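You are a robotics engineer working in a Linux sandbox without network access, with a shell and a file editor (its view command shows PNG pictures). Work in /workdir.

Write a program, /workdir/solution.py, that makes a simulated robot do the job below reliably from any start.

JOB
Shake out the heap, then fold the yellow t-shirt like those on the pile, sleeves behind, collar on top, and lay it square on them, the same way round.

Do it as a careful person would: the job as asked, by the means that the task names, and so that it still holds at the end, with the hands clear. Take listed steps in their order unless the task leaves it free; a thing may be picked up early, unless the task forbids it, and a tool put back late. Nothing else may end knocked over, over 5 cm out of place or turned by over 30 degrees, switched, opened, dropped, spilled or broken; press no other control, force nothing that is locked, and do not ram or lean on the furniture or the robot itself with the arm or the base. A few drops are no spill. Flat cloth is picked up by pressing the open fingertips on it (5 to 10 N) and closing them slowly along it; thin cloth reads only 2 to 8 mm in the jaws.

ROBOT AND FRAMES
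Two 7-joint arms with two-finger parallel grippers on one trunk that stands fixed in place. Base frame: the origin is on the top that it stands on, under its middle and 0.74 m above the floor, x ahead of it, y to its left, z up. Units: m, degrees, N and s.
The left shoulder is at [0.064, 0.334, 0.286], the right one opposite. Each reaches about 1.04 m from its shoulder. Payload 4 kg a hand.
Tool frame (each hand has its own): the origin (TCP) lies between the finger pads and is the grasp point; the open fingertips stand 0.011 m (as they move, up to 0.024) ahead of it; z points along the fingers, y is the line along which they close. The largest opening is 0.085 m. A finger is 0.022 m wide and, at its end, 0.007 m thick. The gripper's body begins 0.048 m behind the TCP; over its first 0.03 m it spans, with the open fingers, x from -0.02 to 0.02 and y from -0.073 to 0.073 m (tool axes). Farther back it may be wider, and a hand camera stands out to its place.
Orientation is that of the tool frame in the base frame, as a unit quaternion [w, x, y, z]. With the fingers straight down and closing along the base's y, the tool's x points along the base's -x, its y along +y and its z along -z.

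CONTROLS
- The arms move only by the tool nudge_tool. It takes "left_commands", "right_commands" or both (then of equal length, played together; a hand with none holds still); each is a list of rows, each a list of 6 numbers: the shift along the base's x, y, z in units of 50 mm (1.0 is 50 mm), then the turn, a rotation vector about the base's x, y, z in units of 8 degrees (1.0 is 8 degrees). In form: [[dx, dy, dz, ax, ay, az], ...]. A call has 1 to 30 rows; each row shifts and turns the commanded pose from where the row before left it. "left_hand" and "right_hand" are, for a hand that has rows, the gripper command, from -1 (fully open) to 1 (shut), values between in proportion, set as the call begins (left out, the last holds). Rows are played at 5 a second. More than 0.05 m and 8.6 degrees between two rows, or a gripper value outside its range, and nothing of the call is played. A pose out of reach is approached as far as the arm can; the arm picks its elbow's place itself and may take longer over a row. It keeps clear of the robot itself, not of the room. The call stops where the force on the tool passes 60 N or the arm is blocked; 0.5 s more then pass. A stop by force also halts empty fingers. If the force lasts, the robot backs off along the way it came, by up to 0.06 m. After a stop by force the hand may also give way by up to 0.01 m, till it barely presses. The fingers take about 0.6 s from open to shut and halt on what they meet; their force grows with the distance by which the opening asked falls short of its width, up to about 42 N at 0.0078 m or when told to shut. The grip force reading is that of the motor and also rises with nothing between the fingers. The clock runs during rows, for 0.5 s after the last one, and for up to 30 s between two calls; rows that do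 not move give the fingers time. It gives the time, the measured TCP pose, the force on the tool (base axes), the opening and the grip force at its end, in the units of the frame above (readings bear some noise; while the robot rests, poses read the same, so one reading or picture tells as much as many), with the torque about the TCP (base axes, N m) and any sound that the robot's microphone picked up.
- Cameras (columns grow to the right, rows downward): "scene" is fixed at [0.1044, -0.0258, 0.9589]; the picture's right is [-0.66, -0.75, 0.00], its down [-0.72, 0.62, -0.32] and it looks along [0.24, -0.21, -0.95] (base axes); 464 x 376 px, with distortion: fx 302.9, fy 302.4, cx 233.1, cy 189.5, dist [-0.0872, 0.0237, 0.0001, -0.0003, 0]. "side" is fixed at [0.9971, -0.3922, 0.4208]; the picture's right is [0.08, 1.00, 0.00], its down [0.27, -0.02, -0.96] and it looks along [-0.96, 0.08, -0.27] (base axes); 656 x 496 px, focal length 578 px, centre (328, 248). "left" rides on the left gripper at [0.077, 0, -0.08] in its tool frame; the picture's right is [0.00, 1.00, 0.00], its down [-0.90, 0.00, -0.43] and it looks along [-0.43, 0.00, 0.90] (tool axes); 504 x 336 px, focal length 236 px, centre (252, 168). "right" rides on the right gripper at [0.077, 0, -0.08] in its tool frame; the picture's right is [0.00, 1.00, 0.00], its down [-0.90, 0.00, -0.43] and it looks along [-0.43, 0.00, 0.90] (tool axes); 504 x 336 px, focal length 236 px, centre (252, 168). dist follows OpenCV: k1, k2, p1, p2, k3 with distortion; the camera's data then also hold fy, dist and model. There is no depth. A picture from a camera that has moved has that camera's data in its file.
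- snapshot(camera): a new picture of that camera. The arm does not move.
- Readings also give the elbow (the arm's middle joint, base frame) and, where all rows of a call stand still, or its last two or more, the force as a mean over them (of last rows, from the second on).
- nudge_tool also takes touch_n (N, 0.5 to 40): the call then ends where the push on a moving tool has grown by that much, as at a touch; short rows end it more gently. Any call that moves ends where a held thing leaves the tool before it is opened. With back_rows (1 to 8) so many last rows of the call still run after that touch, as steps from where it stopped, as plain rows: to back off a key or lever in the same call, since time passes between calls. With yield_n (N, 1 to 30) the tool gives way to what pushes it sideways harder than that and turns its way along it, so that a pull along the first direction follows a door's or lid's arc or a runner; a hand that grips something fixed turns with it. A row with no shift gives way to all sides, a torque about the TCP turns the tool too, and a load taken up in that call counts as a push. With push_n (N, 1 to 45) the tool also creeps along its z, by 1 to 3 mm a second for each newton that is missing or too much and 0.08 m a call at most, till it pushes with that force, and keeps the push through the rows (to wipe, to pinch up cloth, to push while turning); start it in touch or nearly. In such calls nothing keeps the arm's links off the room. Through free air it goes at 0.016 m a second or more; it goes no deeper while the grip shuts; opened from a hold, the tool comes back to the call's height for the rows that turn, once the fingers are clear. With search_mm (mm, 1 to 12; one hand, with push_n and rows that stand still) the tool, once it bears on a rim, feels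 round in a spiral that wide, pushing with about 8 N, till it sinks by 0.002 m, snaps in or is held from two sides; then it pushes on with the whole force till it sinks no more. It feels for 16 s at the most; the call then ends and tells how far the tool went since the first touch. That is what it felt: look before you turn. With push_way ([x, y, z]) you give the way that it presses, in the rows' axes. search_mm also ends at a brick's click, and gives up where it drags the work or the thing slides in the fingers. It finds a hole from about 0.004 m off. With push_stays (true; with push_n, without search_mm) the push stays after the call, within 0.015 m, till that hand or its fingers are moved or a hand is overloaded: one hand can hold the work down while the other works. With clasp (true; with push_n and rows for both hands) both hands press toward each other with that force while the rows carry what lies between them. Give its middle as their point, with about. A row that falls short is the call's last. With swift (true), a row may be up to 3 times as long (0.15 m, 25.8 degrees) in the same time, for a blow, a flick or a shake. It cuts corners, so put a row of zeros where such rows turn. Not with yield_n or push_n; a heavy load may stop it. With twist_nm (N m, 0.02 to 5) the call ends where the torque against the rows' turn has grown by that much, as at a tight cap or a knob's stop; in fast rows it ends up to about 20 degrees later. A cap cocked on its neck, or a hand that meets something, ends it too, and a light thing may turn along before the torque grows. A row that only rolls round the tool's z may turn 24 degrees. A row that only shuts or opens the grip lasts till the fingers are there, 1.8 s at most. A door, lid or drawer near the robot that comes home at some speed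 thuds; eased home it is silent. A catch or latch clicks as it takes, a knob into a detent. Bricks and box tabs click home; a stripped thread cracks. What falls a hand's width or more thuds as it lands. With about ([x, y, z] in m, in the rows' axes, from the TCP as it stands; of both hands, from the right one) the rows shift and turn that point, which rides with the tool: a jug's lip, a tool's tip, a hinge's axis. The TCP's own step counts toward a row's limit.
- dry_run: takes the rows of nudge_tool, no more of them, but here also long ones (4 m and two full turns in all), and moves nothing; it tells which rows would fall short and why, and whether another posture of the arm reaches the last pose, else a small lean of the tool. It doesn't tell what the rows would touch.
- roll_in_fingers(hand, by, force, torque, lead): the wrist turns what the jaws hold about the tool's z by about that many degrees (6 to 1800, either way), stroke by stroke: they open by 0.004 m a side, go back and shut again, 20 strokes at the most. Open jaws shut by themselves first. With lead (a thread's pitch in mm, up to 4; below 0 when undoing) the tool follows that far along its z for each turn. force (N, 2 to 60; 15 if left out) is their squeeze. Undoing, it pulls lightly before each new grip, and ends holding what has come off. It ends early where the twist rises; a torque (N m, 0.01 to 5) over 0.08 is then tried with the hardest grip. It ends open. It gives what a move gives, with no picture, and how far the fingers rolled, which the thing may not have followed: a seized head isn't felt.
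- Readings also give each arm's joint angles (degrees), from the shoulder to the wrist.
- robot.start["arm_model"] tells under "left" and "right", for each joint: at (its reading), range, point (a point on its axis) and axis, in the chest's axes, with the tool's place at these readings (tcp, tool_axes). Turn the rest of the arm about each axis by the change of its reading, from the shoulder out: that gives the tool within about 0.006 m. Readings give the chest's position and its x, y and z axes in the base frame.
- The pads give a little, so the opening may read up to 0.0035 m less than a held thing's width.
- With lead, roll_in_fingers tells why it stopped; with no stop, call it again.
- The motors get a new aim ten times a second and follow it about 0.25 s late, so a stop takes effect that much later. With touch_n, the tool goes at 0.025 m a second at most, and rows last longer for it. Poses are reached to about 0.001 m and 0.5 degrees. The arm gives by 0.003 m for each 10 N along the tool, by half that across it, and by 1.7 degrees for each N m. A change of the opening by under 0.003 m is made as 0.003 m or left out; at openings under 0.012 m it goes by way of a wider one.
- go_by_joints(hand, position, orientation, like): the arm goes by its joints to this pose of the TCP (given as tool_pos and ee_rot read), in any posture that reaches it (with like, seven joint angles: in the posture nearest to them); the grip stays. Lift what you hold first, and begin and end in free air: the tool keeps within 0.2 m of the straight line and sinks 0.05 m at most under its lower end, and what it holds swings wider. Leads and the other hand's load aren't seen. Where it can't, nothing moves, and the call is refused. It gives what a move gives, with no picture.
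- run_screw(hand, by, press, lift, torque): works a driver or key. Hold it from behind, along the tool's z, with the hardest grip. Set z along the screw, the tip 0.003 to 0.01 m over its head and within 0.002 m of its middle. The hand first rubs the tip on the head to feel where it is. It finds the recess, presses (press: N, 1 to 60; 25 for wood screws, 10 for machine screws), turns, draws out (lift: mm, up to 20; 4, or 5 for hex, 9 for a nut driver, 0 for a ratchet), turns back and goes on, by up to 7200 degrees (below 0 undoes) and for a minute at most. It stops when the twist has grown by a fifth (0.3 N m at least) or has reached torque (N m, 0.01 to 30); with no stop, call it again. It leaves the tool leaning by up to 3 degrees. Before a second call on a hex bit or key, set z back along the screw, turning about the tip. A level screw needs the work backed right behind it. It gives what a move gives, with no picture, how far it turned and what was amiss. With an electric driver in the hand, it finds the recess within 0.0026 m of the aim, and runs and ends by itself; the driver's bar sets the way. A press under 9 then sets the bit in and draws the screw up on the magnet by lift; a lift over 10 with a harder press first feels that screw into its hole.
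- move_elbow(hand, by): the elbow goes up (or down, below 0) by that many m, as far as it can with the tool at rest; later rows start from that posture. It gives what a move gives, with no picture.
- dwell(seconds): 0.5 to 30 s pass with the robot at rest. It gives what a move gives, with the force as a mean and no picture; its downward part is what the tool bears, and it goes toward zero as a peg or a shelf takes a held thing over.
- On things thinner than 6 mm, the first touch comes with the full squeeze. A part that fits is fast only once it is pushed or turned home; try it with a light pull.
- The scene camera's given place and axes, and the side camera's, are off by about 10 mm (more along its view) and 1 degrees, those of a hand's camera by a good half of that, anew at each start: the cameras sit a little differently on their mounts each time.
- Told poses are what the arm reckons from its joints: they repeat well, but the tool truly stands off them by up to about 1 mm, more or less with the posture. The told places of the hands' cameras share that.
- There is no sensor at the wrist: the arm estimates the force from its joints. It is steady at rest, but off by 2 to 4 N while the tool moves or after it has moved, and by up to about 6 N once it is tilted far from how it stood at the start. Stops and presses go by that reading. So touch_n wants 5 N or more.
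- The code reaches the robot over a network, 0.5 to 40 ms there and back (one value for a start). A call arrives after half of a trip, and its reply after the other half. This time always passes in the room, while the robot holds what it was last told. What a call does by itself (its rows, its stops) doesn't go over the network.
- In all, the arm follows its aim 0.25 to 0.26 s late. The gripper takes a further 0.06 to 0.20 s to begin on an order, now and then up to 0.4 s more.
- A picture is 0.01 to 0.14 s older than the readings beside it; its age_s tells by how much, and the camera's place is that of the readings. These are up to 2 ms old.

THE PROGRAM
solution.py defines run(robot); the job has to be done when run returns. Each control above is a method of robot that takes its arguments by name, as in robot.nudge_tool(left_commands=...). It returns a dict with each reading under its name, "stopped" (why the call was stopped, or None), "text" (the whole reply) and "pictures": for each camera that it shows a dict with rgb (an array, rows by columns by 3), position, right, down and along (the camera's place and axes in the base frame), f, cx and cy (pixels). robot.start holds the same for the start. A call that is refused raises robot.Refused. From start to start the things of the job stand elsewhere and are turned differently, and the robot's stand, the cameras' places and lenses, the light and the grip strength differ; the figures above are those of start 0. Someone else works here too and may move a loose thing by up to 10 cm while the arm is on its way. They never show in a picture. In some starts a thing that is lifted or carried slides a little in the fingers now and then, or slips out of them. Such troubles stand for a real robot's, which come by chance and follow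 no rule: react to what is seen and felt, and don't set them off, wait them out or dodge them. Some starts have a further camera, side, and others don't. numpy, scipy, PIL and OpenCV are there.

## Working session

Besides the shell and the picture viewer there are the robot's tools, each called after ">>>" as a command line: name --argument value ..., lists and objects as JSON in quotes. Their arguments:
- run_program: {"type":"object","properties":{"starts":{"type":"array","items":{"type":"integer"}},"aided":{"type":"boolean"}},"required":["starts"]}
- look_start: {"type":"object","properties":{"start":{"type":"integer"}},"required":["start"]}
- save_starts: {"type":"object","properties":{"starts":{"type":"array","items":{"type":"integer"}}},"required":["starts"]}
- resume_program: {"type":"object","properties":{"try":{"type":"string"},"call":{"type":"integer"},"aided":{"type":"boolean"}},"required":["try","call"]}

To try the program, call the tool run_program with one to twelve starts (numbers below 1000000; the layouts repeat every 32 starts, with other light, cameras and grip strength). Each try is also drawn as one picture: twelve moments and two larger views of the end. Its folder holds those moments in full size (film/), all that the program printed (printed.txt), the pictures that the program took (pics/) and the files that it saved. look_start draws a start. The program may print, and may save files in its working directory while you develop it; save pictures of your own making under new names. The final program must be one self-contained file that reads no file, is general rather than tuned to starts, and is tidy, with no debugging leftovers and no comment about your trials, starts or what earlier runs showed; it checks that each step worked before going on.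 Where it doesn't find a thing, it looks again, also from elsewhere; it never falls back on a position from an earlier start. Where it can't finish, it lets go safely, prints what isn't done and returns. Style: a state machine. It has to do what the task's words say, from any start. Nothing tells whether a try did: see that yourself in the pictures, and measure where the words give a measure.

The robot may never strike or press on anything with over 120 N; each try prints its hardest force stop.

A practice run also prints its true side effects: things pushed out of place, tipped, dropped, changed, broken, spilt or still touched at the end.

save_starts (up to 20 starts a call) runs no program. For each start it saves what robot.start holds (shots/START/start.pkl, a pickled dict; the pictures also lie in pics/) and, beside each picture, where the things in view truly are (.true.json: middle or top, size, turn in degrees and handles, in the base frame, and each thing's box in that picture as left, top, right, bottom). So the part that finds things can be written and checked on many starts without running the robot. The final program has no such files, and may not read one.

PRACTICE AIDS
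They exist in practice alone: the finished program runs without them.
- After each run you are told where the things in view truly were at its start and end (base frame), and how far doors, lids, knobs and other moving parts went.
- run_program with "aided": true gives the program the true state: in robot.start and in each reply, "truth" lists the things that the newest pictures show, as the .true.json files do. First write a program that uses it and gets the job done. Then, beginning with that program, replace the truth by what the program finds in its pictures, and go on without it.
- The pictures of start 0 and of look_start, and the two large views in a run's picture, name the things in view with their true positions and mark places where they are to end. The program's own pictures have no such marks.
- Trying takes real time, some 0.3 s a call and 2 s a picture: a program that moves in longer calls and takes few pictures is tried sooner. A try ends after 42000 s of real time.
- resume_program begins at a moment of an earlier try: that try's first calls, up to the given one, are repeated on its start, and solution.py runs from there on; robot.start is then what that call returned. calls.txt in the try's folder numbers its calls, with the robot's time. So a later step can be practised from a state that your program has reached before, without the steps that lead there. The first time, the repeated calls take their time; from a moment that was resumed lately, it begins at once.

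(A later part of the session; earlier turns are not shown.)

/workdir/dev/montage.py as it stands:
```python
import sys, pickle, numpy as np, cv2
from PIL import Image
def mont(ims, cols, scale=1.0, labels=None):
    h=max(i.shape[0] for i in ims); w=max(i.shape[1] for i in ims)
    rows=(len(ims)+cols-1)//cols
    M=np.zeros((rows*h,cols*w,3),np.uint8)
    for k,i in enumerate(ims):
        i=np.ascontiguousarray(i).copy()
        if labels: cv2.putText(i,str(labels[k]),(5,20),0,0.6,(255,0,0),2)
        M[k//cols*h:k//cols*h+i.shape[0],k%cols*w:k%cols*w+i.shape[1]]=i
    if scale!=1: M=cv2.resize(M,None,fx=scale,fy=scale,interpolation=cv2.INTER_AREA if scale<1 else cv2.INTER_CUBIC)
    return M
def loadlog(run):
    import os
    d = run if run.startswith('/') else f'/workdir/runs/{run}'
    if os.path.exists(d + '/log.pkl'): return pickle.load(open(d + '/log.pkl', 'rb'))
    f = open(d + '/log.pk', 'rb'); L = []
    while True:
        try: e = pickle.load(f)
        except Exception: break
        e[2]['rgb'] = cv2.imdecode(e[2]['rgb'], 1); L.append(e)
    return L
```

```bash
cd /workdir; for s in 1 19; do echo == $s; awk '/STATE FOLD_HALF/{p=1} p' runs/016_start$s/log.txt | grep -v "snap\|pile\|truth\|#" | cut -c1-110 | head -90; done
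```

```text
== 1
STATE FOLD_HALF t 177.3 face_up False span 0.306 grabs 3
   > body_frame ('[0.115, -0.087] -8.0', [(-99, 99), (-105, 104), (-105, 106), (-106, 107), (-107, 107), (-104
196 FOLD_HALF nudge 10 left_hand=0.059 right_hand=0.059 t 181.0 real 4816 stop None
      l [0.132, -0.011, 0.07] [-126, -10, -14] 0.04 [-1.0, 0.1, 2.4] [34, 28, -38, 132, 9, 16, 50] e [0.22, 0.
      r [0.111, -0.166, 0.07] [-98, -2, -15] 0.0403 [1.3, 0.3, 0.8] [88, 19, 15, 139, -4, 37, -168] e [0.07, -
198 FOLD_HALF nudge 2  t 182.7 real 4852 stop None
      l [0.133, -0.011, 0.006] [-126, -10, -14] 0.0396 [-0.5, 0.7, 2.4] [44, 38, -26, 135, 14, 2, 48] e [0.25,
      r [0.111, -0.165, 0.006] [-98, -2, -15] 0.0403 [3.1, -0.5, 1.9] [87, 33, 15, 142, -16, 22, -156] e [0.08
200 FOLD_HALF nudge 3 push_n=7 t 183.8 real 4884 stop None
      l [0.133, -0.012, 0.005] [-126, -10, -14] 0.04 [-0.1, 0.7, 5.9] [44, 38, -26, 135, 14, 2, 48] e [0.25, 0
      r [0.111, -0.165, 0.005] [-98, -2, -15] 0.0409 [2.7, 0.8, 6.0] [87, 33, 15, 142, -16, 21, -156] e [0.08,
202 FOLD_HALF nudge 1 push_n=7 left_hand=1 right_hand=1 t 184.9 real 4922 stop None
      l [0.135, -0.014, 0.006] [-126, -10, -14] 0.0029 [2.6, -0.1, 8.5] [45, 37, -26, 134, 14, 3, 48] e [0.25,
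      r [0.111, -0.164, 0.006] [-98, -2, -15] 0.0016 [4.5, -0.3, 6.4] [86, 33, 15, 142, -16, 22, -156] e [0.08
204 FOLD_HALF nudge 10  t 188.3 real 5021 stop None
      l [0.363, -0.038, 0.133] [-126, 0, 1] 0.0029 [0.4, 1.3, 0.9] [28, 37, -36, 92, 24, 60, 55] e [0.28, 0.22
      r [0.339, -0.203, 0.133] [-98, 0, 0] 0.0016 [-0.2, -0.2, -1.2] [47, 13, 27, 125, -8, 44, -112] e [0.13, 
   > shoulder_line [0.529, -0.135] -8.0
208 FOLD_HALF nudge 5  t 190.7 real 5105 stop None
      l [0.497, -0.048, 0.035] [-126, -15, 2] 0.0029 [-0.8, 0.8, 0.3] [24, 65, -34, 54, 22, 80, 76] e [0.41, 0
      r [0.475, -0.21, 0.036] [-98, -15, 2] 0.0016 [0.4, -1.1, -1.0] [24, 46, 20, 92, -22, 61, -93] e [0.34, -
210 FOLD_HALF nudge 1 left_hand=0.44 right_hand=0.44 t 191.6 real 5135 stop None
      l [0.497, -0.048, 0.035] [-126, -15, 2] 0.0239 [-0.6, 1.2, 0.2] [24, 65, -34, 54, 22, 80, 76] e [0.41, 0
      r [0.475, -0.21, 0.036] [-98, -15, 2] 0.0236 [0.3, -1.1, -0.9] [24, 46, 20, 92, -22, 61, -93] e [0.34, -
212 FOLD_HALF nudge 4  t 192.9 real 5174 stop None
      l [0.533, -0.053, 0.129] [-126, 0, 0] 0.0239 [1.3, -0.7, -0.5] [25, 52, -32, 61, 26, 74, 72] e [0.36, 0.
      r [0.511, -0.216, 0.13] [-98, 0, 0] 0.0236 [2.7, -1.5, -1.7] [31, 32, 26, 97, -16, 55, -98] e [0.25, -0.
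214 FOLD_HALF nudge 8 left_hand=-1 right_hand=-1 t 196.2 real 5185 stop None
      l [0.354, 0.204, 0.336] [0, 11, 0] 0.0851 [0.7, 0.3, 0.5] [8, -7, -18, 104, 3, 73, -26] e [0.01, 0.34, 0
      r [0.401, -0.131, 0.329] [0, 7, 0] 0.0851 [1.6, -0.6, 0.1] [39, 6, 6, 92, 4, 76, -33] e [0.1, -0.3, 0.7]
STATE STACK t 196.2 face_up False span 0.306 grabs 3
   > rectangle ('[0.373, 0.205] -5.2', array([0.203, 0.228]))
   > rectangle ('[0.418, -0.117] -11.0', array([0.225, 0.255]))
   > shoulder_line [0.532, -0.139] -11.0
218 STACK nudge 7 left_hand=0.012 right_hand=0.012 t 199.2 real 5199 stop None
      l [0.516, -0.052, 0.074] [79, -5, -4] 0.0425 [0.1, -0.9, -1.2] [47, 51, 21, 68, -24, 66, -101] e [0.29, 
      r [0.486, -0.213, 0.074] [79, -2, 9] 0.0419 [0.8, -1.8, -1.9] [-15, 39, -36, 103, 18, 45, 52] e [0.31, -
223 STACK nudge 2  t 200.9 real 5243 stop None
      l [0.517, -0.052, 0.008] [79, -5, -4] 0.0428 [-0.3, 0.9, 1.5] [46, 56, 19, 70, -26, 59, -99] e [0.31, 0.
      r [0.486, -0.214, 0.009] [79, -2, 9] 0.0419 [1.3, 1.0, 0.4] [-12, 46, -31, 106, 22, 35, 49] e [0.35, -0.
228 STACK nudge 3 push_n=7 t 202.1 real 5287 stop None
      l [0.516, -0.053, 0.005] [79, -5, -4] 0.0428 [-0.3, 1.1, 4.7] [46, 57, 19, 70, -26, 59, -99] e [0.31, 0.
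      r [0.486, -0.213, 0.003] [79, -2, 8] 0.0419 [1.0, -0.3, 5.5] [-11, 46, -30, 106, 22, 35, 49] e [0.35, -0
233 STACK nudge 1 push_n=7 left_hand=1 right_hand=1 t 207.7 real 5664 stop None
      l [0.516, -0.054, 0.008] [79, -5, -4] 0.0076 [-0.4, 0.9, 7.3] [46, 56, 19, 71, -26, 59, -99] e [0.31, 0.
      r [0.486, -0.212, 0.006] [79, -2, 9] 0.0052 [0.4, -0.6, 7.1] [-12, 46, -31, 106, 22, 35, 50] e [0.35, -0
238 STACK nudge 7  t 209.8 real 5793 stop None
      l [0.389, -0.026, 0.177] [79, -5, -4] 0.0065 [-0.9, -0.3, 0.0] [58, 31, 23, 88, -19, 66, -108] e [0.18, 
      r [0.356, -0.19, 0.177] [79, -1, 15] 0.0049 [3.3, -0.3, -1.0] [-36, 16, -55, 120, -2, 47, 63] e [0.15, -
245 STACK nudge 10  t 213.4 real 5962 stop None
      l [0.515, 0.271, 0.3] [85, -5, -5] 0.0065 [0.1, 0.5, -0.2] [24, 26, 33, 74, -18, 90, -76] e [0.23, 0.26,
      r [0.501, 0.107, 0.302] [85, -2, 22] 0.0049 [0.9, 1.1, -2.0] [14, 41, -47, 59, 13, 74, 35] e [0.33, -0.2
   > rectangle ('[0.363, 0.202] -8.1', array([0.206, 0.21 ]))
251 STACK nudge 3  t 215.4 real 6066 stop None
      l [0.515, 0.272, 0.238] [85, -4, -5] 0.0065 [-0.3, 0.5, -0.6] [24, 27, 32, 83, -19, 79, -74] e [0.24, 0.
      r [0.5, 0.109, 0.236] [85, -2, 22] 0.0049 [1.0, 0.6, -0.5] [12, 43, -46, 68, 14, 63, 35] e [0.34, -0.28,
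256 STACK nudge 9  t 217.9 real 6220 stop None
      l [0.316, 0.29, 0.066] [85, -4, -4] 0.0068 [0.2, 0.1, 1.2] [24, 21, 27, 135, -25, 34, -61] e [0.2, 0.27,
      r [0.302, 0.126, 0.067] [85, -2, 22] 0.0049 [2.8, 0.8, -0.4] [30, 40, -34, 110, 19, 19, 14] e [0.29, -0.
261 STACK nudge 1 left_hand=0.2 right_hand=0.2 t 219.1 real 6291 stop None
      l [0.317, 0.29, 0.066] [85, -4, -4] 0.0337 [-0.1, 0.7, 1.3] [24, 21, 27, 135, -25, 34, -61] e [0.21, 0.2
      r [0.302, 0.126, 0.066] [85, -2, 22] 0.0337 [1.9, 0.7, -0.5] [30, 40, -34, 110, 19, 19, 14] e [0.29, -0.
266 STACK nudge 4  t 220.7 real 6355 stop None
      l [0.257, 0.294, 0.15] [84, -4, -5] 0.0337 [-0.3, 1.2, 0.2] [33, 0, 32, 136, -6, 49, -82] e [0.06, 0.34,
      r [0.242, 0.131, 0.15] [85, -2, 22] 0.0337 [0.0, -0.7, -1.4] [32, 28, -39, 110, 13, 28, 10] e [0.23, -0.
STATE INSPECT t 220.7 face_up False span 0.306 grabs 3
271 INSPECT nudge 6 left_hand=-1 right_hand=-1 t 223.1 real 6367 stop None
      l [0.353, 0.204, 0.336] [0, 11, 0] 0.0848 [0.3, 0.4, 0.6] [54, -8, 21, 105, 9, 73, -34] e [0.03, 0.38, 0
      r [0.38, -0.13, 0.445] [0, 5, 0] 0.0848 [2.2, 1.0, -1.2] [9, 8, -30, 70, 7, 99, -38] e [0.12, -0.33, 0.7
273 INSPECT joints 0  t 225.3 real 6375 stop None
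      l [0.353, 0.205, 0.335] [0, 11, 0] 0.0848 [0.3, 0.4, 0.6] [54, -8, 22, 105, 9, 73, -34] e [0.03, 0.38, 0
      r [0.38, -0.129, 0.445] [0, 5, 1] 0.0848 [2.2, -0.2, -2.0] [35, 6, 1, 70, 2, 99, -33] e [0.1, -0.31, 0.7
== 19
STATE FOLD_HALF t 182.8 face_up False span 0.306 grabs 3
   > body_frame ('[0.12, -0.086] -3.1', [(-98, 99), (-104, 104), (-107, 105), (-104, 105), (-105, 106), (-105,
193 FOLD_HALF nudge 10 left_hand=0.059 right_hand=0.059 t 187.2 real 4855 stop None
      l [0.13, -0.009, 0.071] [-121, -9, -15] 0.04 [0.9, -0.9, 0.7] [41, 25, -29, 134, -9, 14, 62] e [0.19, 0.
      r [0.121, -0.165, 0.071] [-93, -1, -15] 0.0396 [-0.3, 0.5, 0.4] [81, 19, 7, 138, 2, 37, -169] e [0.09, -
195 FOLD_HALF nudge 2  t 188.2 real 4868 stop None
      l [0.129, -0.009, 0.006] [-122, -9, -14] 0.04 [0.0, 0.5, 1.3] [47, 37, -24, 136, -6, 0, 62] e [0.23, 0.1
      r [0.121, -0.165, 0.006] [-93, -1, -15] 0.0396 [-1.3, -0.2, 1.0] [85, 33, 13, 142, -10, 21, -156] e [0.0
197 FOLD_HALF nudge 3 push_n=7 t 189.3 real 4906 stop None
      l [0.129, -0.009, 0.005] [-121, -9, -14] 0.04 [-0.5, 0.4, 5.1] [48, 37, -23, 136, -6, 0, 62] e [0.23, 0.
      r [0.121, -0.165, 0.004] [-93, -1, -15] 0.0396 [-1.9, 0.8, 5.4] [85, 33, 13, 142, -10, 21, -156] e [0.09
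199 FOLD_HALF nudge 1 push_n=7 left_hand=1 right_hand=1 t 190.5 real 4946 stop None
      l [0.13, -0.011, 0.006] [-121, -8, -15] 0.0032 [1.6, -1.4, 8.4] [48, 36, -23, 136, -6, -1, 62] e [0.23, 
      r [0.121, -0.165, 0.006] [-93, -1, -15] 0.0024 [-0.3, 0.5, 7.2] [85, 33, 14, 142, -10, 21, -156] e [0.08
201 FOLD_HALF nudge 10  t 193.9 real 5049 stop None
      l [0.361, -0.016, 0.132] [-121, -1, 0] 0.0032 [-0.7, -1.5, -0.3] [36, 31, -19, 96, 12, 55, 62] e [0.24, 
      r [0.353, -0.182, 0.132] [-93, 0, 0] 0.0024 [-0.5, -0.9, -0.8] [53, 16, 33, 122, -12, 45, -106] e [0.14,
   > shoulder_line [0.534, -0.104] -3.1
205 FOLD_HALF nudge 5  t 196.4 real 5140 stop None
      l [0.495, -0.02, 0.036] [-121, -15, 1] 0.0027 [0.1, -0.5, 1.4] [26, 60, -20, 61, 9, 74, 80] e [0.39, 0.1
      r [0.487, -0.184, 0.036] [-93, -15, 1] 0.0024 [-0.3, 0.6, 0.5] [30, 48, 25, 88, -24, 65, -89] e [0.34, -
207 FOLD_HALF nudge 1 left_hand=0.44 right_hand=0.44 t 197.6 real 5183 stop None
      l [0.496, -0.02, 0.036] [-121, -15, 1] 0.024 [0.3, 0.0, 1.7] [26, 60, -20, 61, 9, 74, 80] e [0.39, 0.18,
      r [0.487, -0.184, 0.035] [-93, -15, 1] 0.0244 [-0.1, 0.3, 0.5] [30, 48, 25, 88, -24, 65, -89] e [0.34, -
209 FOLD_HALF nudge 4  t 199.8 real 5238 stop None
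      l [0.534, -0.022, 0.129] [-121, 0, 0] 0.024 [-0.8, -0.2, 0.2] [28, 47, -18, 67, 14, 68, 76] e [0.33, 0.1
      r [0.524, -0.185, 0.129] [-93, 0, 0] 0.0244 [-0.4, -0.2, 0.4] [36, 35, 30, 92, -20, 58, -93] e [0.26, -0
211 FOLD_HALF nudge 8 left_hand=-1 right_hand=-1 t 202.7 real 5247 stop None
      l [0.299, 0.215, 0.336] [0, 11, 0] 0.0853 [-0.7, -0.2, 0.4] [13, -15, -14, 110, 2, 75, -27] e [-0.04, 0.
      r [0.399, -0.13, 0.331] [0, 7, 0] 0.0853 [0.0, -2.2, -0.1] [44, 6, 12, 92, 2, 76, -32] e [0.1, -0.3, 0.7
STATE STACK t 202.7 face_up False span 0.306 grabs 3
   > rectangle ('[0.308, 0.214] -9.9', array([0.2  , 0.224]))
   > rectangle ('[0.423, -0.097] -4.2', array([0.223, 0.248]))
   > shoulder_line [0.535, -0.106] -4.2
215 STACK nudge 7 left_hand=0.012 right_hand=0.012 t 206.5 real 5260 stop None
      l [0.51, -0.023, 0.076] [86, -4, -5] 0.0423 [0.6, -1.6, 0.9] [46, 48, 22, 75, -25, 62, -104] e [0.28, 0.
      r [0.498, -0.186, 0.074] [86, -4, 8] 0.0416 [-0.3, -0.5, 0.6] [-13, 43, -41, 98, 24, 50, 50] e [0.34, -0
220 STACK nudge 2  t 207.6 real 5279 stop None
      l [0.511, -0.022, 0.009] [86, -4, -5] 0.0423 [-0.1, -0.3, 1.6] [45, 54, 20, 78, -28, 55, -101] e [0.31, 
      r [0.498, -0.185, 0.009] [86, -4, 8] 0.0416 [0.3, -0.3, 2.1] [-11, 50, -37, 101, 28, 41, 49] e [0.37, -0
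225 STACK nudge 3 push_n=7 t 209.0 real 5347 stop None
      l [0.511, -0.022, 0.006] [86, -4, -5] 0.0423 [0.3, -0.1, 4.8] [45, 54, 20, 78, -28, 54, -101] e [0.31, 0
      r [0.498, -0.185, 0.007] [86, -3, 8] 0.042 [-0.2, -1.4, 5.2] [-11, 50, -36, 101, 28, 40, 49] e [0.37, -0
230 STACK nudge 1 push_n=7 left_hand=1 right_hand=1 t 212.1 real 5560 stop None
      l [0.511, -0.024, 0.008] [86, -4, -5] 0.0076 [0.0, -0.5, 8.8] [45, 54, 20, 78, -28, 55, -102] e [0.3, 0.
      r [0.499, -0.184, 0.009] [86, -3, 8] 0.0044 [1.1, -0.4, 6.9] [-11, 49, -36, 101, 28, 40, 48] e [0.37, -0
235 STACK nudge 7  t 214.4 real 5711 stop None
      l [0.379, -0.011, 0.177] [86, -4, -5] 0.0072 [0.2, -1.7, 0.5] [58, 28, 24, 93, -20, 63, -114] e [0.17, 0
      r [0.366, -0.176, 0.177] [86, -3, 15] 0.0044 [0.4, -0.3, 0.0] [-35, 23, -60, 116, 5, 50, 60] e [0.18, -0
242 STACK nudge 5  t 217.0 real 5860 stop None
      l [0.498, -0.021, 0.035] [86, -4, -5] 0.0072 [-0.5, -1.2, -0.3] [46, 50, 20, 80, -26, 56, -103] e [0.29,
      r [0.486, -0.185, 0.036] [86, -3, 10] 0.0044 [0.3, -0.3, 0.4] [-14, 46, -38, 103, 24, 41, 51] e [0.35, -
247 STACK nudge 1 left_hand=0.44 right_hand=0.44 t 218.5 real 5938 stop None
      l [0.498, -0.021, 0.035] [86, -4, -5] 0.024 [-0.4, -1.2, -0.3] [46, 50, 20, 80, -26, 56, -103] e [0.29, 
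      r [0.486, -0.185, 0.036] [86, -3, 10] 0.0244 [0.4, -0.5, 0.3] [-14, 46, -38, 103, 24, 41, 51] e [0.35, -
252 STACK nudge 4  t 220.8 real 6029 stop None
      l [0.534, -0.024, 0.128] [86, -5, -5] 0.024 [0.6, -1.0, 0.6] [43, 47, 22, 66, -24, 72, -106] e [0.29, 0.
      r [0.523, -0.188, 0.129] [86, -3, 10] 0.0244 [-0.1, -1.2, -0.3] [-17, 41, -44, 91, 20, 58, 56] e [0.32, 
257 STACK nudge 6 left_hand=-1 right_hand=-1 t 223.7 real 6042 stop None
      l [0.3, 0.215, 0.336] [0, 11, 0] 0.0853 [1.8, 0.2, -0.1] [50, -15, 12, 110, 10, 76, -39] e [-0.01, 0.42,
      r [0.401, -0.13, 0.33] [0, 7, 0] 0.0853 [0.1, -1.0, -0.9] [46, 6, 14, 92, 2, 76, -32] e [0.1, -0.3, 0.7]
STATE STACK t 223.7 face_up False span 0.306 grabs 3
   > rectangle ('[0.308, 0.213] -10.5', array([0.201, 0.225]))
   > rectangle ('[0.422, -0.078] 0.0', array([0.26, 0.22]))
   > shoulder_line [0.526, -0.077] 0.0
264 STACK nudge 7 left_hand=0.012 right_hand=0.012 t 227.4 real 6061 stop None
      l [0.495, 0.004, 0.076] [90, -4, -5] 0.0423 [-0.4, -0.5, -0.3] [54, 48, 39, 83, -39, 64, -95] e [0.25, 0
      r [0.495, -0.158, 0.074] [90, -4, 8] 0.0423 [0.5, 0.1, 0.0] [-11, 45, -43, 97, 26, 51, 51] e [0.35, -0.3
269 STACK nudge 2  t 228.7 real 6098 stop None
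      l [0.495, 0.005, 0.009] [90, -4, -5] 0.0428 [0.1, -1.0, 3.8] [53, 54, 36, 86, -42, 57, -92] e [0.27, 0.0
      r [0.495, -0.159, 0.008] [90, -4, 8] 0.0423 [0.2, -0.6, 0.8] [-8, 50, -38, 99, 30, 42, 48] e [0.38, -0.3
274 STACK nudge 3 push_n=7 t 230.1 real 6183 stop None
      l [0.495, 0.005, 0.007] [90, -4, -5] 0.0428 [-0.3, -0.8, 5.9] [53, 54, 36, 85, -43, 57, -92] e [0.27, 0.
      r [0.495, -0.158, 0.004] [90, -4, 8] 0.0428 [-0.1, -1.2, 4.9] [-8, 51, -37, 100, 30, 41, 48] e [0.38, -0
279 STACK nudge 1 push_n=7 left_hand=1 right_hand=1 t 235.8 real 6536 stop None
      l [0.496, 0.004, 0.008] [90, -4, -5] 0.0068 [-0.1, -0.7, 7.2] [52, 54, 36, 85, -43, 57, -92] e [0.27, 0.
      r [0.495, -0.158, 0.006] [90, -4, 8] 0.0052 [-0.8, 0.3, 6.3] [-8, 51, -37, 100, 30, 41, 48] e [0.38, -0.
284 STACK nudge 7  t 238.1 real 6661 stop None
      l [0.364, 0.006, 0.177] [90, -4, -5] 0.0068 [0.4, -1.1, -0.2] [73, 29, 46, 98, -29, 65, -108] e [0.13, 0
      r [0.364, -0.16, 0.176] [90, -5, 15] 0.0052 [0.5, -0.8, -1.1] [-32, 25, -61, 115, 8, 50, 59] e [0.2, -0.
291 STACK nudge 9  t 241.2 real 6788 stop None
      l [0.442, 0.27, 0.3] [80, -5, -4] 0.0064 [-0.2, -1.1, -0.4] [44, 18, 54, 89, -18, 86, -68] e [0.16, 0.24
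      r [0.411, 0.108, 0.3] [80, 0, 22] 0.0052 [0.9, -0.8, -0.6] [11, 31, -52, 78, 13, 63, 21] e [0.27, -0.3, 
297 STACK nudge 4  t 242.9 real 6854 stop None
      l [0.441, 0.269, 0.207] [80, -5, -4] 0.0064 [1.3, -0.3, 1.0] [41, 23, 51, 100, -22, 72, -63] e [0.19, 0.
      r [0.411, 0.108, 0.208] [80, 0, 22] 0.0052 [1.4, -1.4, -0.2] [12, 35, -48, 89, 16, 48, 20] e [0.3, -0.29
302 STACK nudge 8  t 245.4 real 6953 stop None
      l [0.274, 0.3, 0.067] [79, -5, -4] 0.0068 [0.9, -0.2, 1.5] [37, 20, 45, 142, -33, 33, -43] e [0.18, 0.25
      r [0.244, 0.139, 0.067] [79, 0, 23] 0.0052 [1.4, -1.8, 0.8] [42, 35, -27, 116, 24, 12, -6] e [0.24, -0.1
307 STACK nudge 1 left_hand=0.2 right_hand=0.2 t 246.7 real 7008 stop None
```

```bash
cd /workdir; python3 dev/crop.py 6 330 0 016_start1:122,127,139,141,144,145 016_start19:120,125,135,139,142,143 016_start19:160,165,175,179,182,183 016_start11:166,171,181,185,188,189 016_start20:108,113,123,127,130,131 016_start20:148,153,163,167,170,171
```

```text
(no output)
```

View /workdir/view/a.png

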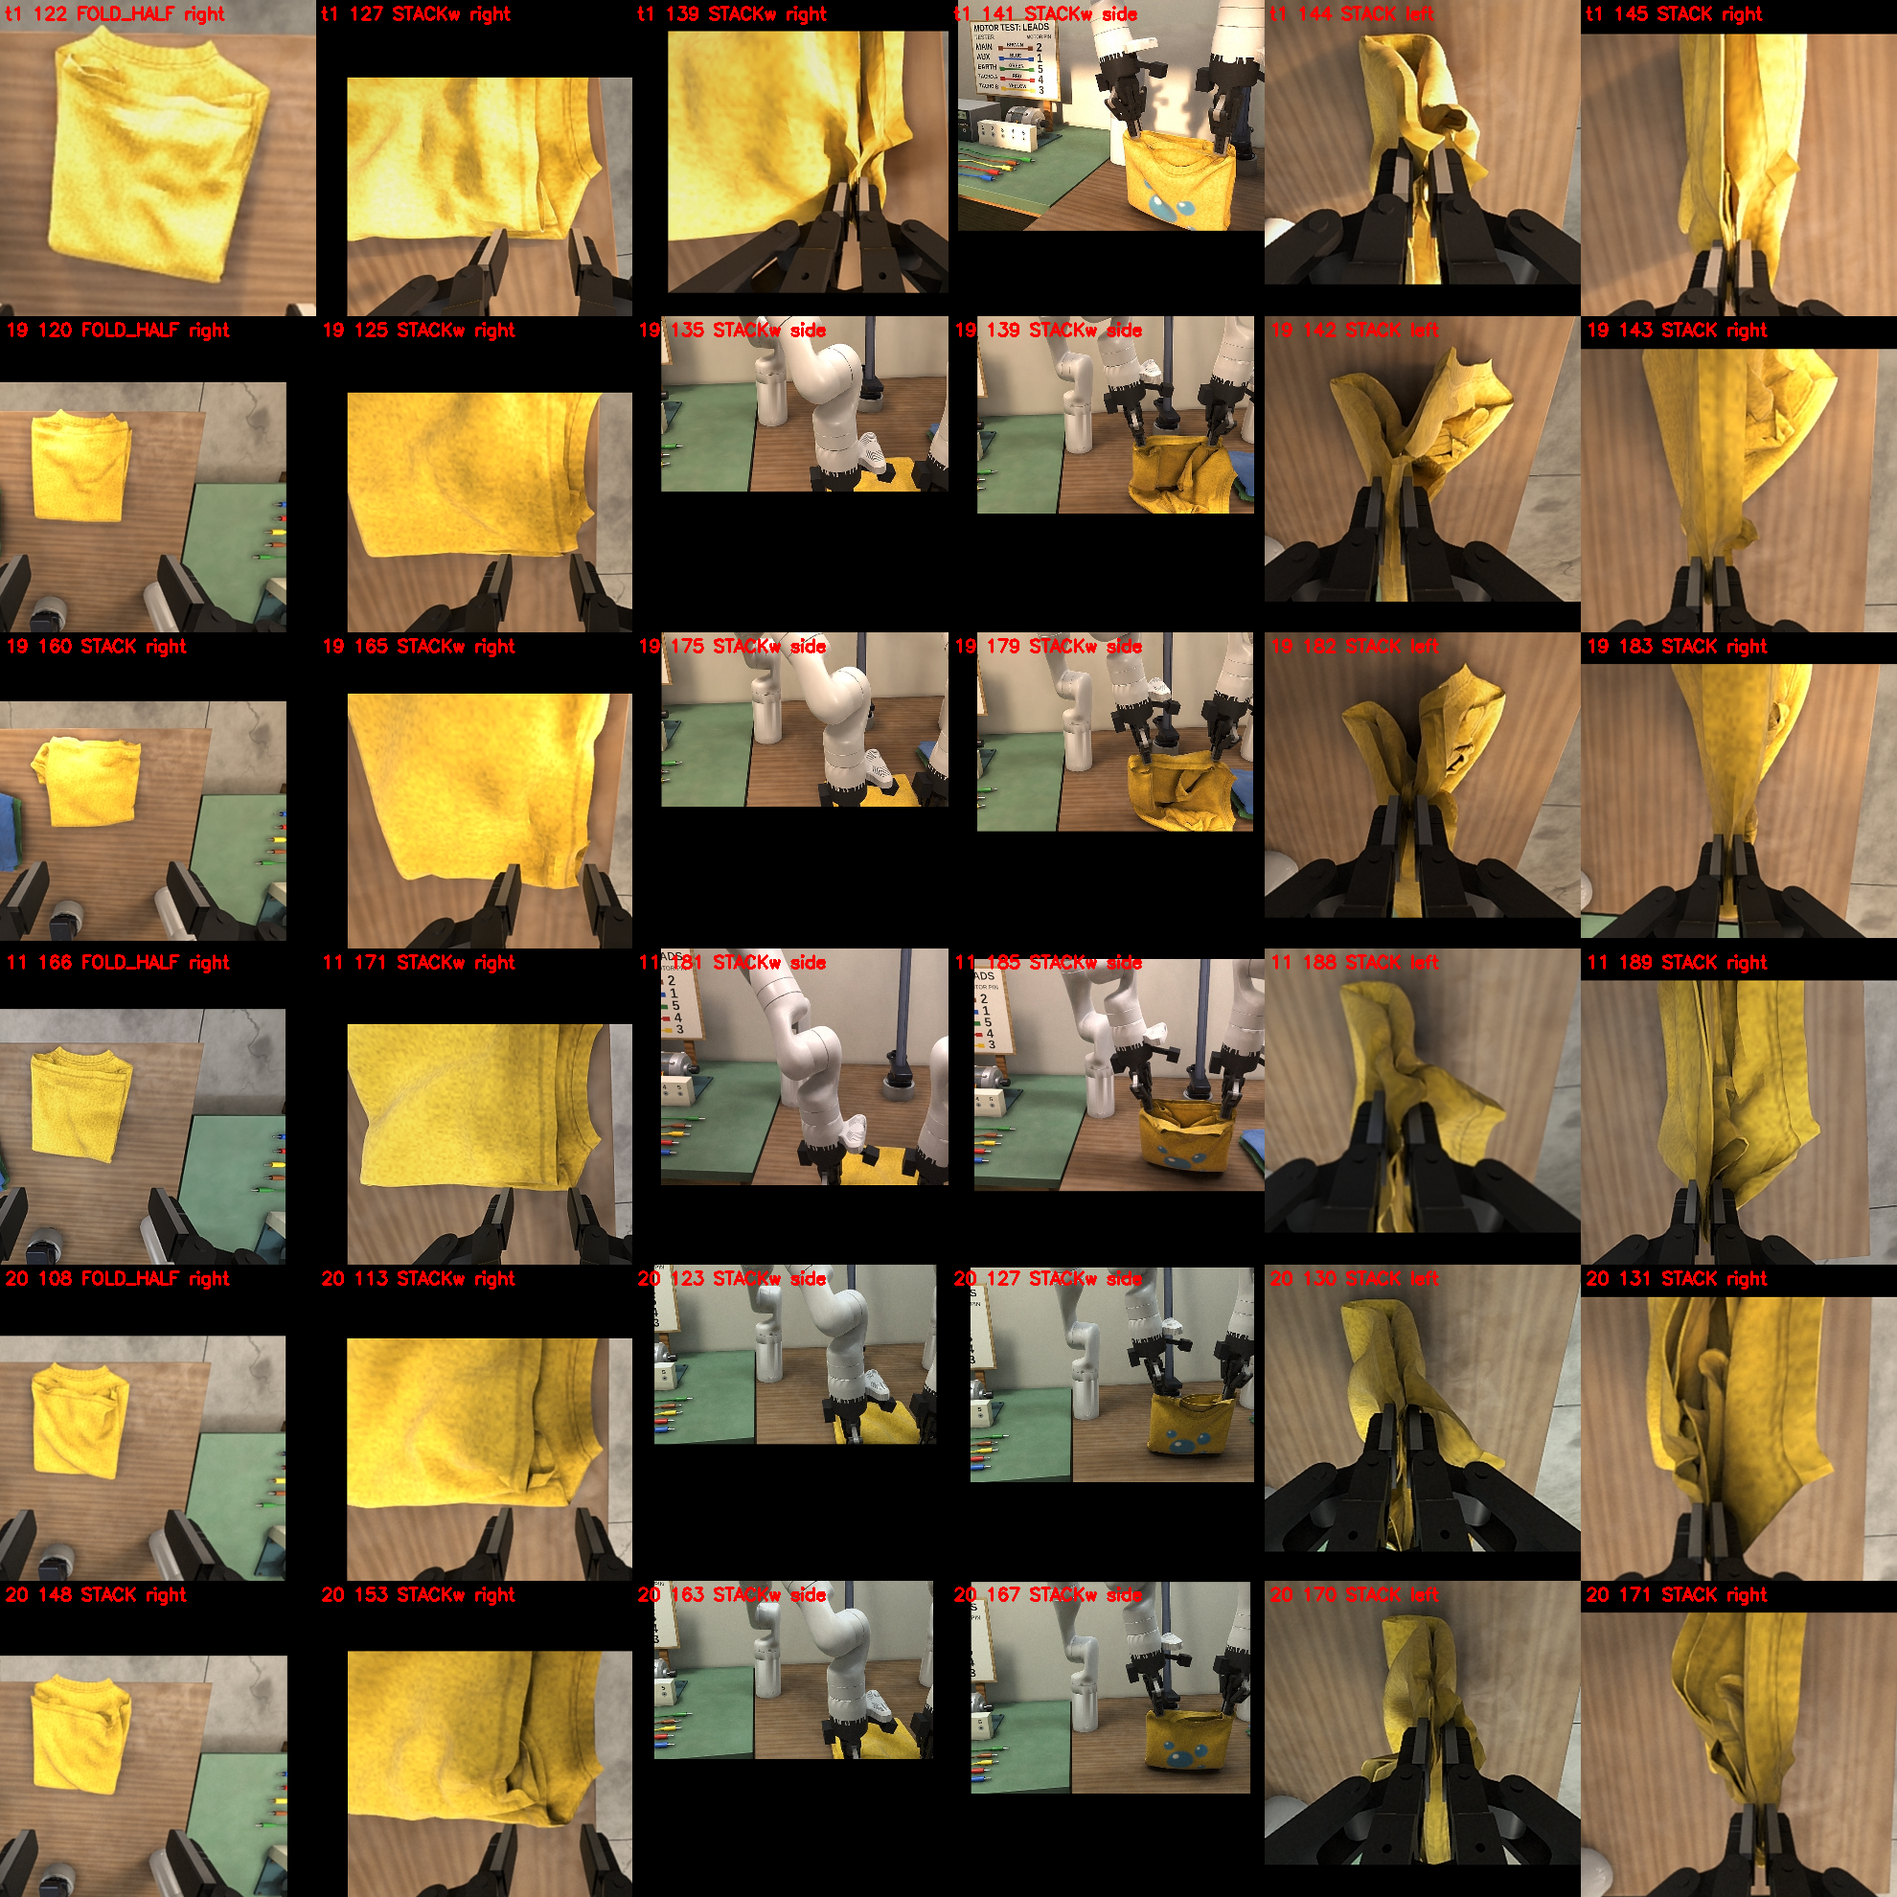

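```bash
cd /workdir; ls runs/011_start9 runs/013_start9; for r in 010_start9 010_start2 011_start9 012_start9 013_start9 014_start2 014_start10 016_start11 016_start20; do echo == $r; grep -A2 "STACK nudge 1 push_n" runs/$r/log.txt | cut -c1-90; grep "shoulder_line" runs/$r/log.txt; done; for v in 1 2 3; do echo v$v; awk '/def stack/{p=1} p&&/arms.pinch/{exit} p' dev/final_v$v.py; done
```

```text
runs/011_start9:
calls.txt
film
film.png
log.pk
log.txt
pics
printed.txt
solution.py

runs/013_start9:
calls.txt
film
film.png
log.pk
log.txt
pics
printed.txt
solution.py
== 010_start9
210 STACK nudge 1 push_n=7 left_hand=1 right_hand=1 t 219.0 real 5818 stop None
      l [0.542, -0.093, 0.005] [124, -5, -4] 0.0061 [-4.8, -1.0, 7.2] [50, 64, 31, 56, -36
      r [0.507, -0.217, 0.004] [34, -4, 5] 0.0024 [-0.7, 0.6, 7.4] [15, 44, 8, 101, -17, 4
== 010_start2
== 011_start9
== 012_start9
== 013_start9
== 014_start2
192 STACK nudge 1 push_n=7 left_hand=1 right_hand=1 t 198.6 real 4535 stop None
      l [0.474, -0.027, 0.007] [87, -4, -5] 0.0076 [0.1, 0.8, 6.3] [49, 51, 22, 85, -30, 5
      r [0.465, -0.171, 0.007] [87, -4, 8] 0.0057 [-1.0, 0.5, 7.3] [7, 42, -11, 107, -3, 3
   > shoulder_line [0.501, -0.102] -2.3
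   > shoulder_line [0.5, -0.101] -3.3
== 014_start10
209 STACK nudge 1 push_n=7 left_hand=1 right_hand=1 t 205.0 real 4846 stop None
      l [0.494, -0.055, 0.006] [88, -4, -5] 0.0081 [-3.1, -1.5, 6.9] [39, 53, 3, 76, -12, 
      r [0.49, -0.199, 0.006] [88, -3, 8] 0.0059 [-0.9, 0.4, 7.4] [-9, 47, -30, 103, 21, 3
   > shoulder_line [0.514, -0.126] -2.1
   > shoulder_line [0.523, -0.128] -2.2
== 016_start11
308 STACK nudge 1 push_n=7 left_hand=1 right_hand=1 t 286.1 real 7813 stop None
      l [0.502, -0.031, 0.008] [81, -5, -5] 0.0075 [-1.4, 1.4, 7.0] [41, 53, 11, 77, -19, 
      r [0.477, -0.192, 0.008] [81, -3, 9] 0.0067 [-1.9, -0.8, 7.1] [-12, 47, -36, 106, 29
--
357 STACK nudge 1 push_n=7 left_hand=1 right_hand=1 t 308.3 real 8370 stop None
      l [0.517, -0.032, 0.008] [81, -4, -5] 0.0055 [-0.7, 1.3, 7.0] [44, 55, 18, 75, -25, 
      r [0.491, -0.19, 0.008] [81, -2, 9] 0.0075 [-0.4, 0.8, 7.1] [-12, 48, -36, 104, 29, 
--
406 STACK nudge 1 push_n=7 left_hand=1 right_hand=1 t 332.2 real 8915 stop None
      l [0.541, -0.036, 0.009] [80, -5, -4] 0.0052 [-0.1, 0.8, 6.8] [41, 57, 16, 68, -23, 
      r [0.515, -0.196, 0.008] [81, -3, 8] 0.0055 [-1.6, -0.5, 7.8] [-13, 51, -37, 99, 29,
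   > shoulder_line [0.523, -0.114] -4.1
   > shoulder_line [0.521, -0.117] -8.9
   > shoulder_line [0.534, -0.116] -9.1
   > shoulder_line [0.558, -0.121] -9.5
== 016_start20
213 STACK nudge 1 push_n=7 left_hand=1 right_hand=1 t 216.9 real 4784 stop None
      l [0.51, -0.007, 0.007] [84, -5, -5] 0.0048 [-1.3, -1.8, 7.4] [45, 53, 22, 80, -30, 
      r [0.492, -0.166, 0.007] [83, -3, 9] 0.0064 [-1.4, 0.4, 7.2] [-8, 49, -35, 102, 27, 
--
262 STACK nudge 1 push_n=7 left_hand=1 right_hand=1 t 239.4 real 5401 stop None
      l [0.526, -0.008, 0.008] [84, -4, -5] 0.0067 [0.2, 1.7, 7.2] [46, 55, 27, 77, -34, 5
      r [0.511, -0.168, 0.005] [84, -3, 8] 0.0048 [-1.6, 0.2, 7.6] [-8, 51, -36, 98, 28, 4
   > shoulder_line [0.534, -0.084] -1.9
   > shoulder_line [0.532, -0.091] -6.6
   > shoulder_line [0.549, -0.091] -5.4
v1
    def stack(self):
        arms, pile = self.arms, self.see_pile()
        packet, size = rectangle(self.shirt.points, self.DRAPE_HEADING)
        if np.abs(size - pile.size).max() > 0.04:
            raise Setback("the packet has not the size of those on the pile")
        self.targets = {hand: (packet.xy((SIGN[hand] * size[0] / 2, size[1] / 2 - 0.018)),
                               packet.heading + 45 * SIGN[hand]) for hand in HANDS}
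        self.aim(dict.fromkeys(HANDS, self.shirt), 0.04)
        starts = {hand: pose(*(point - 0.02 * unit(outward)), 0.003, packet.heading + 90 + 45 * SIGN[hand],
                             *(-6 * unit(outward))) for hand, (point, outward) in self.targets.items()}
        arms.hover(starts, 0.052, {hand: [raised(starts[hand], 0.22)] for hand in HANDS})
v2
    def stack(self):
        arms, pile = self.arms, self.see_pile()
        packet, size = rectangle(self.shirt.points, self.DRAPE_HEADING)
        if np.abs(size - pile.size).max() > 0.05:
            raise Setback("the packet has not the size of those on the pile")
        grip = shoulder_line(self.shirt.points, packet, 0).shifted(0, -0.031)
        hanging = size[1] / 2 + packet.uv(grip.origin)[1] - 0.021

        def paths(frame, way):
            """Rows of v, z and the right hand's inward lean."""
            return {hand: [leaned_into_reach(hand, frame.pose(sign * SHOULDER_U, v, z, 90, lean if sign < 0 else -5),
                                             frame.heading) for v, z, lean in way] for hand, sign in SIGN.items()}

        starts = {hand: path[0] for hand, path in paths(grip, [(0, 0.004, 8)]).items()}
        arms.hover(starts, 0.042, paths(grip, [(0, 0.22, 8)]))
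v3
    def stack(self):
        arms, pile = self.arms, self.see_pile()
        packet, size = rectangle(self.shirt.points, self.workplace().heading)
        if np.abs(size - pile.size).max() > 0.05:
            raise Setback("the packet has not the size of those on the pile")
        grip = shoulder_line(self.shirt.points, packet, 0).shifted(0, -0.031)
        hanging = size[1] / 2 + packet.uv(grip.origin)[1] - 0.021

        def paths(frame, way):
            """Rows of v, z and the right hand's inward lean."""
            return {hand: [leaned_into_reach(hand, frame.pose(sign * SHOULDER_U, v, z, 90, lean if sign < 0 else -5, -4),
                                             frame.heading) for v, z, lean in way] for hand, sign in SIGN.items()}

        starts = {hand: path[0] for hand, path in paths(grip, [(0, 0.004, 8)]).items()}
        arms.hover(starts, 0.042, paths(grip, [(0, 0.22, 8)]))
```

```bash
cd /workdir; cat dev/ort.py; cat dev/montage.py
```

```text
import sys,pickle,numpy as np,cv2
sys.path.insert(0,'/workdir/dev')
from montage import *
# ort.py cols ppm x0 x1 y0 y1 run:idx,...
cols,ppm=int(sys.argv[1]),float(sys.argv[2]); x0,x1,y0,y1=map(float,sys.argv[3:7]); ims=[];lab=[]
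for a in sys.argv[7:]:
    run,_,sel=a.partition(':'); L=loadlog(run)
    idx=[int(i) for i in sel.split(',')] if sel[0] in '-0123456789' else [i for i,l in enumerate(L) if l[1] in('left','right') and l[0] in sel.split(',')]
    for i in idx:
        pic=L[i][2]; y,x=np.meshgrid(np.arange(y1,y0,-1/ppm),np.arange(x1,x0,-1/ppm))
        z=0.045 if L[i][0] in('end','pile') else 0.008
        d=np.stack([x,y,np.full_like(x,z)],-1)-pic['position']; w=np.maximum(d@pic['along'],1e-3)
        im=cv2.remap(pic['rgb'],(pic['cx']+pic['f']*(d@pic['right'])/w).astype(np.float32),(pic['cy']+pic['f']*(d@pic['down'])/w).astype(np.float32),cv2.INTER_CUBIC)
        px=lambda p:(int((y1-p[1])*ppm),int((x1-p[0])*ppm))
        for gx in np.arange(-0.2,0.8,0.05):
            for gy in np.arange(-0.7,0.7,0.05): cv2.circle(im,px((gx,gy)),2 if round(gx*20)%2==0 and round(gy*20)%2==0 else 1,(0,0,255),-1)
        for t in L[i][3] or []:
            if 'own_corners' in t:
                for p in t['own_corners']+[t['neck']]: cv2.circle(im,px(p),4,(255,0,0),1)
        ims.append(im); lab.append(f'{run[-3:]} {i} {L[i][0]}')
Image.fromarray(mont(ims,cols,1,lab)).save('/workdir/view/a.png')
import sys, pickle, numpy as np, cv2
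from PIL import Image
def mont(ims, cols, scale=1.0, labels=None):
    h=max(i.shape[0] for i in ims); w=max(i.shape[1] for i in ims)
    rows=(len(ims)+cols-1)//cols
    M=np.zeros((rows*h,cols*w,3),np.uint8)
    for k,i in enumerate(ims):
        i=np.ascontiguousarray(i).copy()
        if labels: cv2.putText(i,str(labels[k]),(5,20),0,0.6,(255,0,0),2)
        M[k//cols*h:k//cols*h+i.shape[0],k%cols*w:k%cols*w+i.shape[1]]=i
    if scale!=1: M=cv2.resize(M,None,fx=scale,fy=scale,interpolation=cv2.INTER_AREA if scale<1 else cv2.INTER_CUBIC)
    return M
def loadlog(run):
    import os
    d = run if run.startswith('/') else f'/workdir/runs/{run}'
    if os.path.exists(d + '/log.pkl'): return pickle.load(open(d + '/log.pkl', 'rb'))
    f = open(d + '/log.pk', 'rb'); L = []
    while True:
        try: e = pickle.load(f)
        except Exception: break
        e[2]['rgb'] = cv2.imdecode(e[2]['rgb'], 1); L.append(e)
    return L
```

```bash
cd /workdir; python3 dev/ort.py 4 1500 0.27 0.6 -0.28 0.05 016_start1:122 016_start19:120 016_start11:166 016_start20:108 016_start1:126,127 016_start19:124,125 016_start11:170,171 016_start20:112,113 016_start11:206,246 016_start20:148 016_start19:160
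```

```text
(no output)
```

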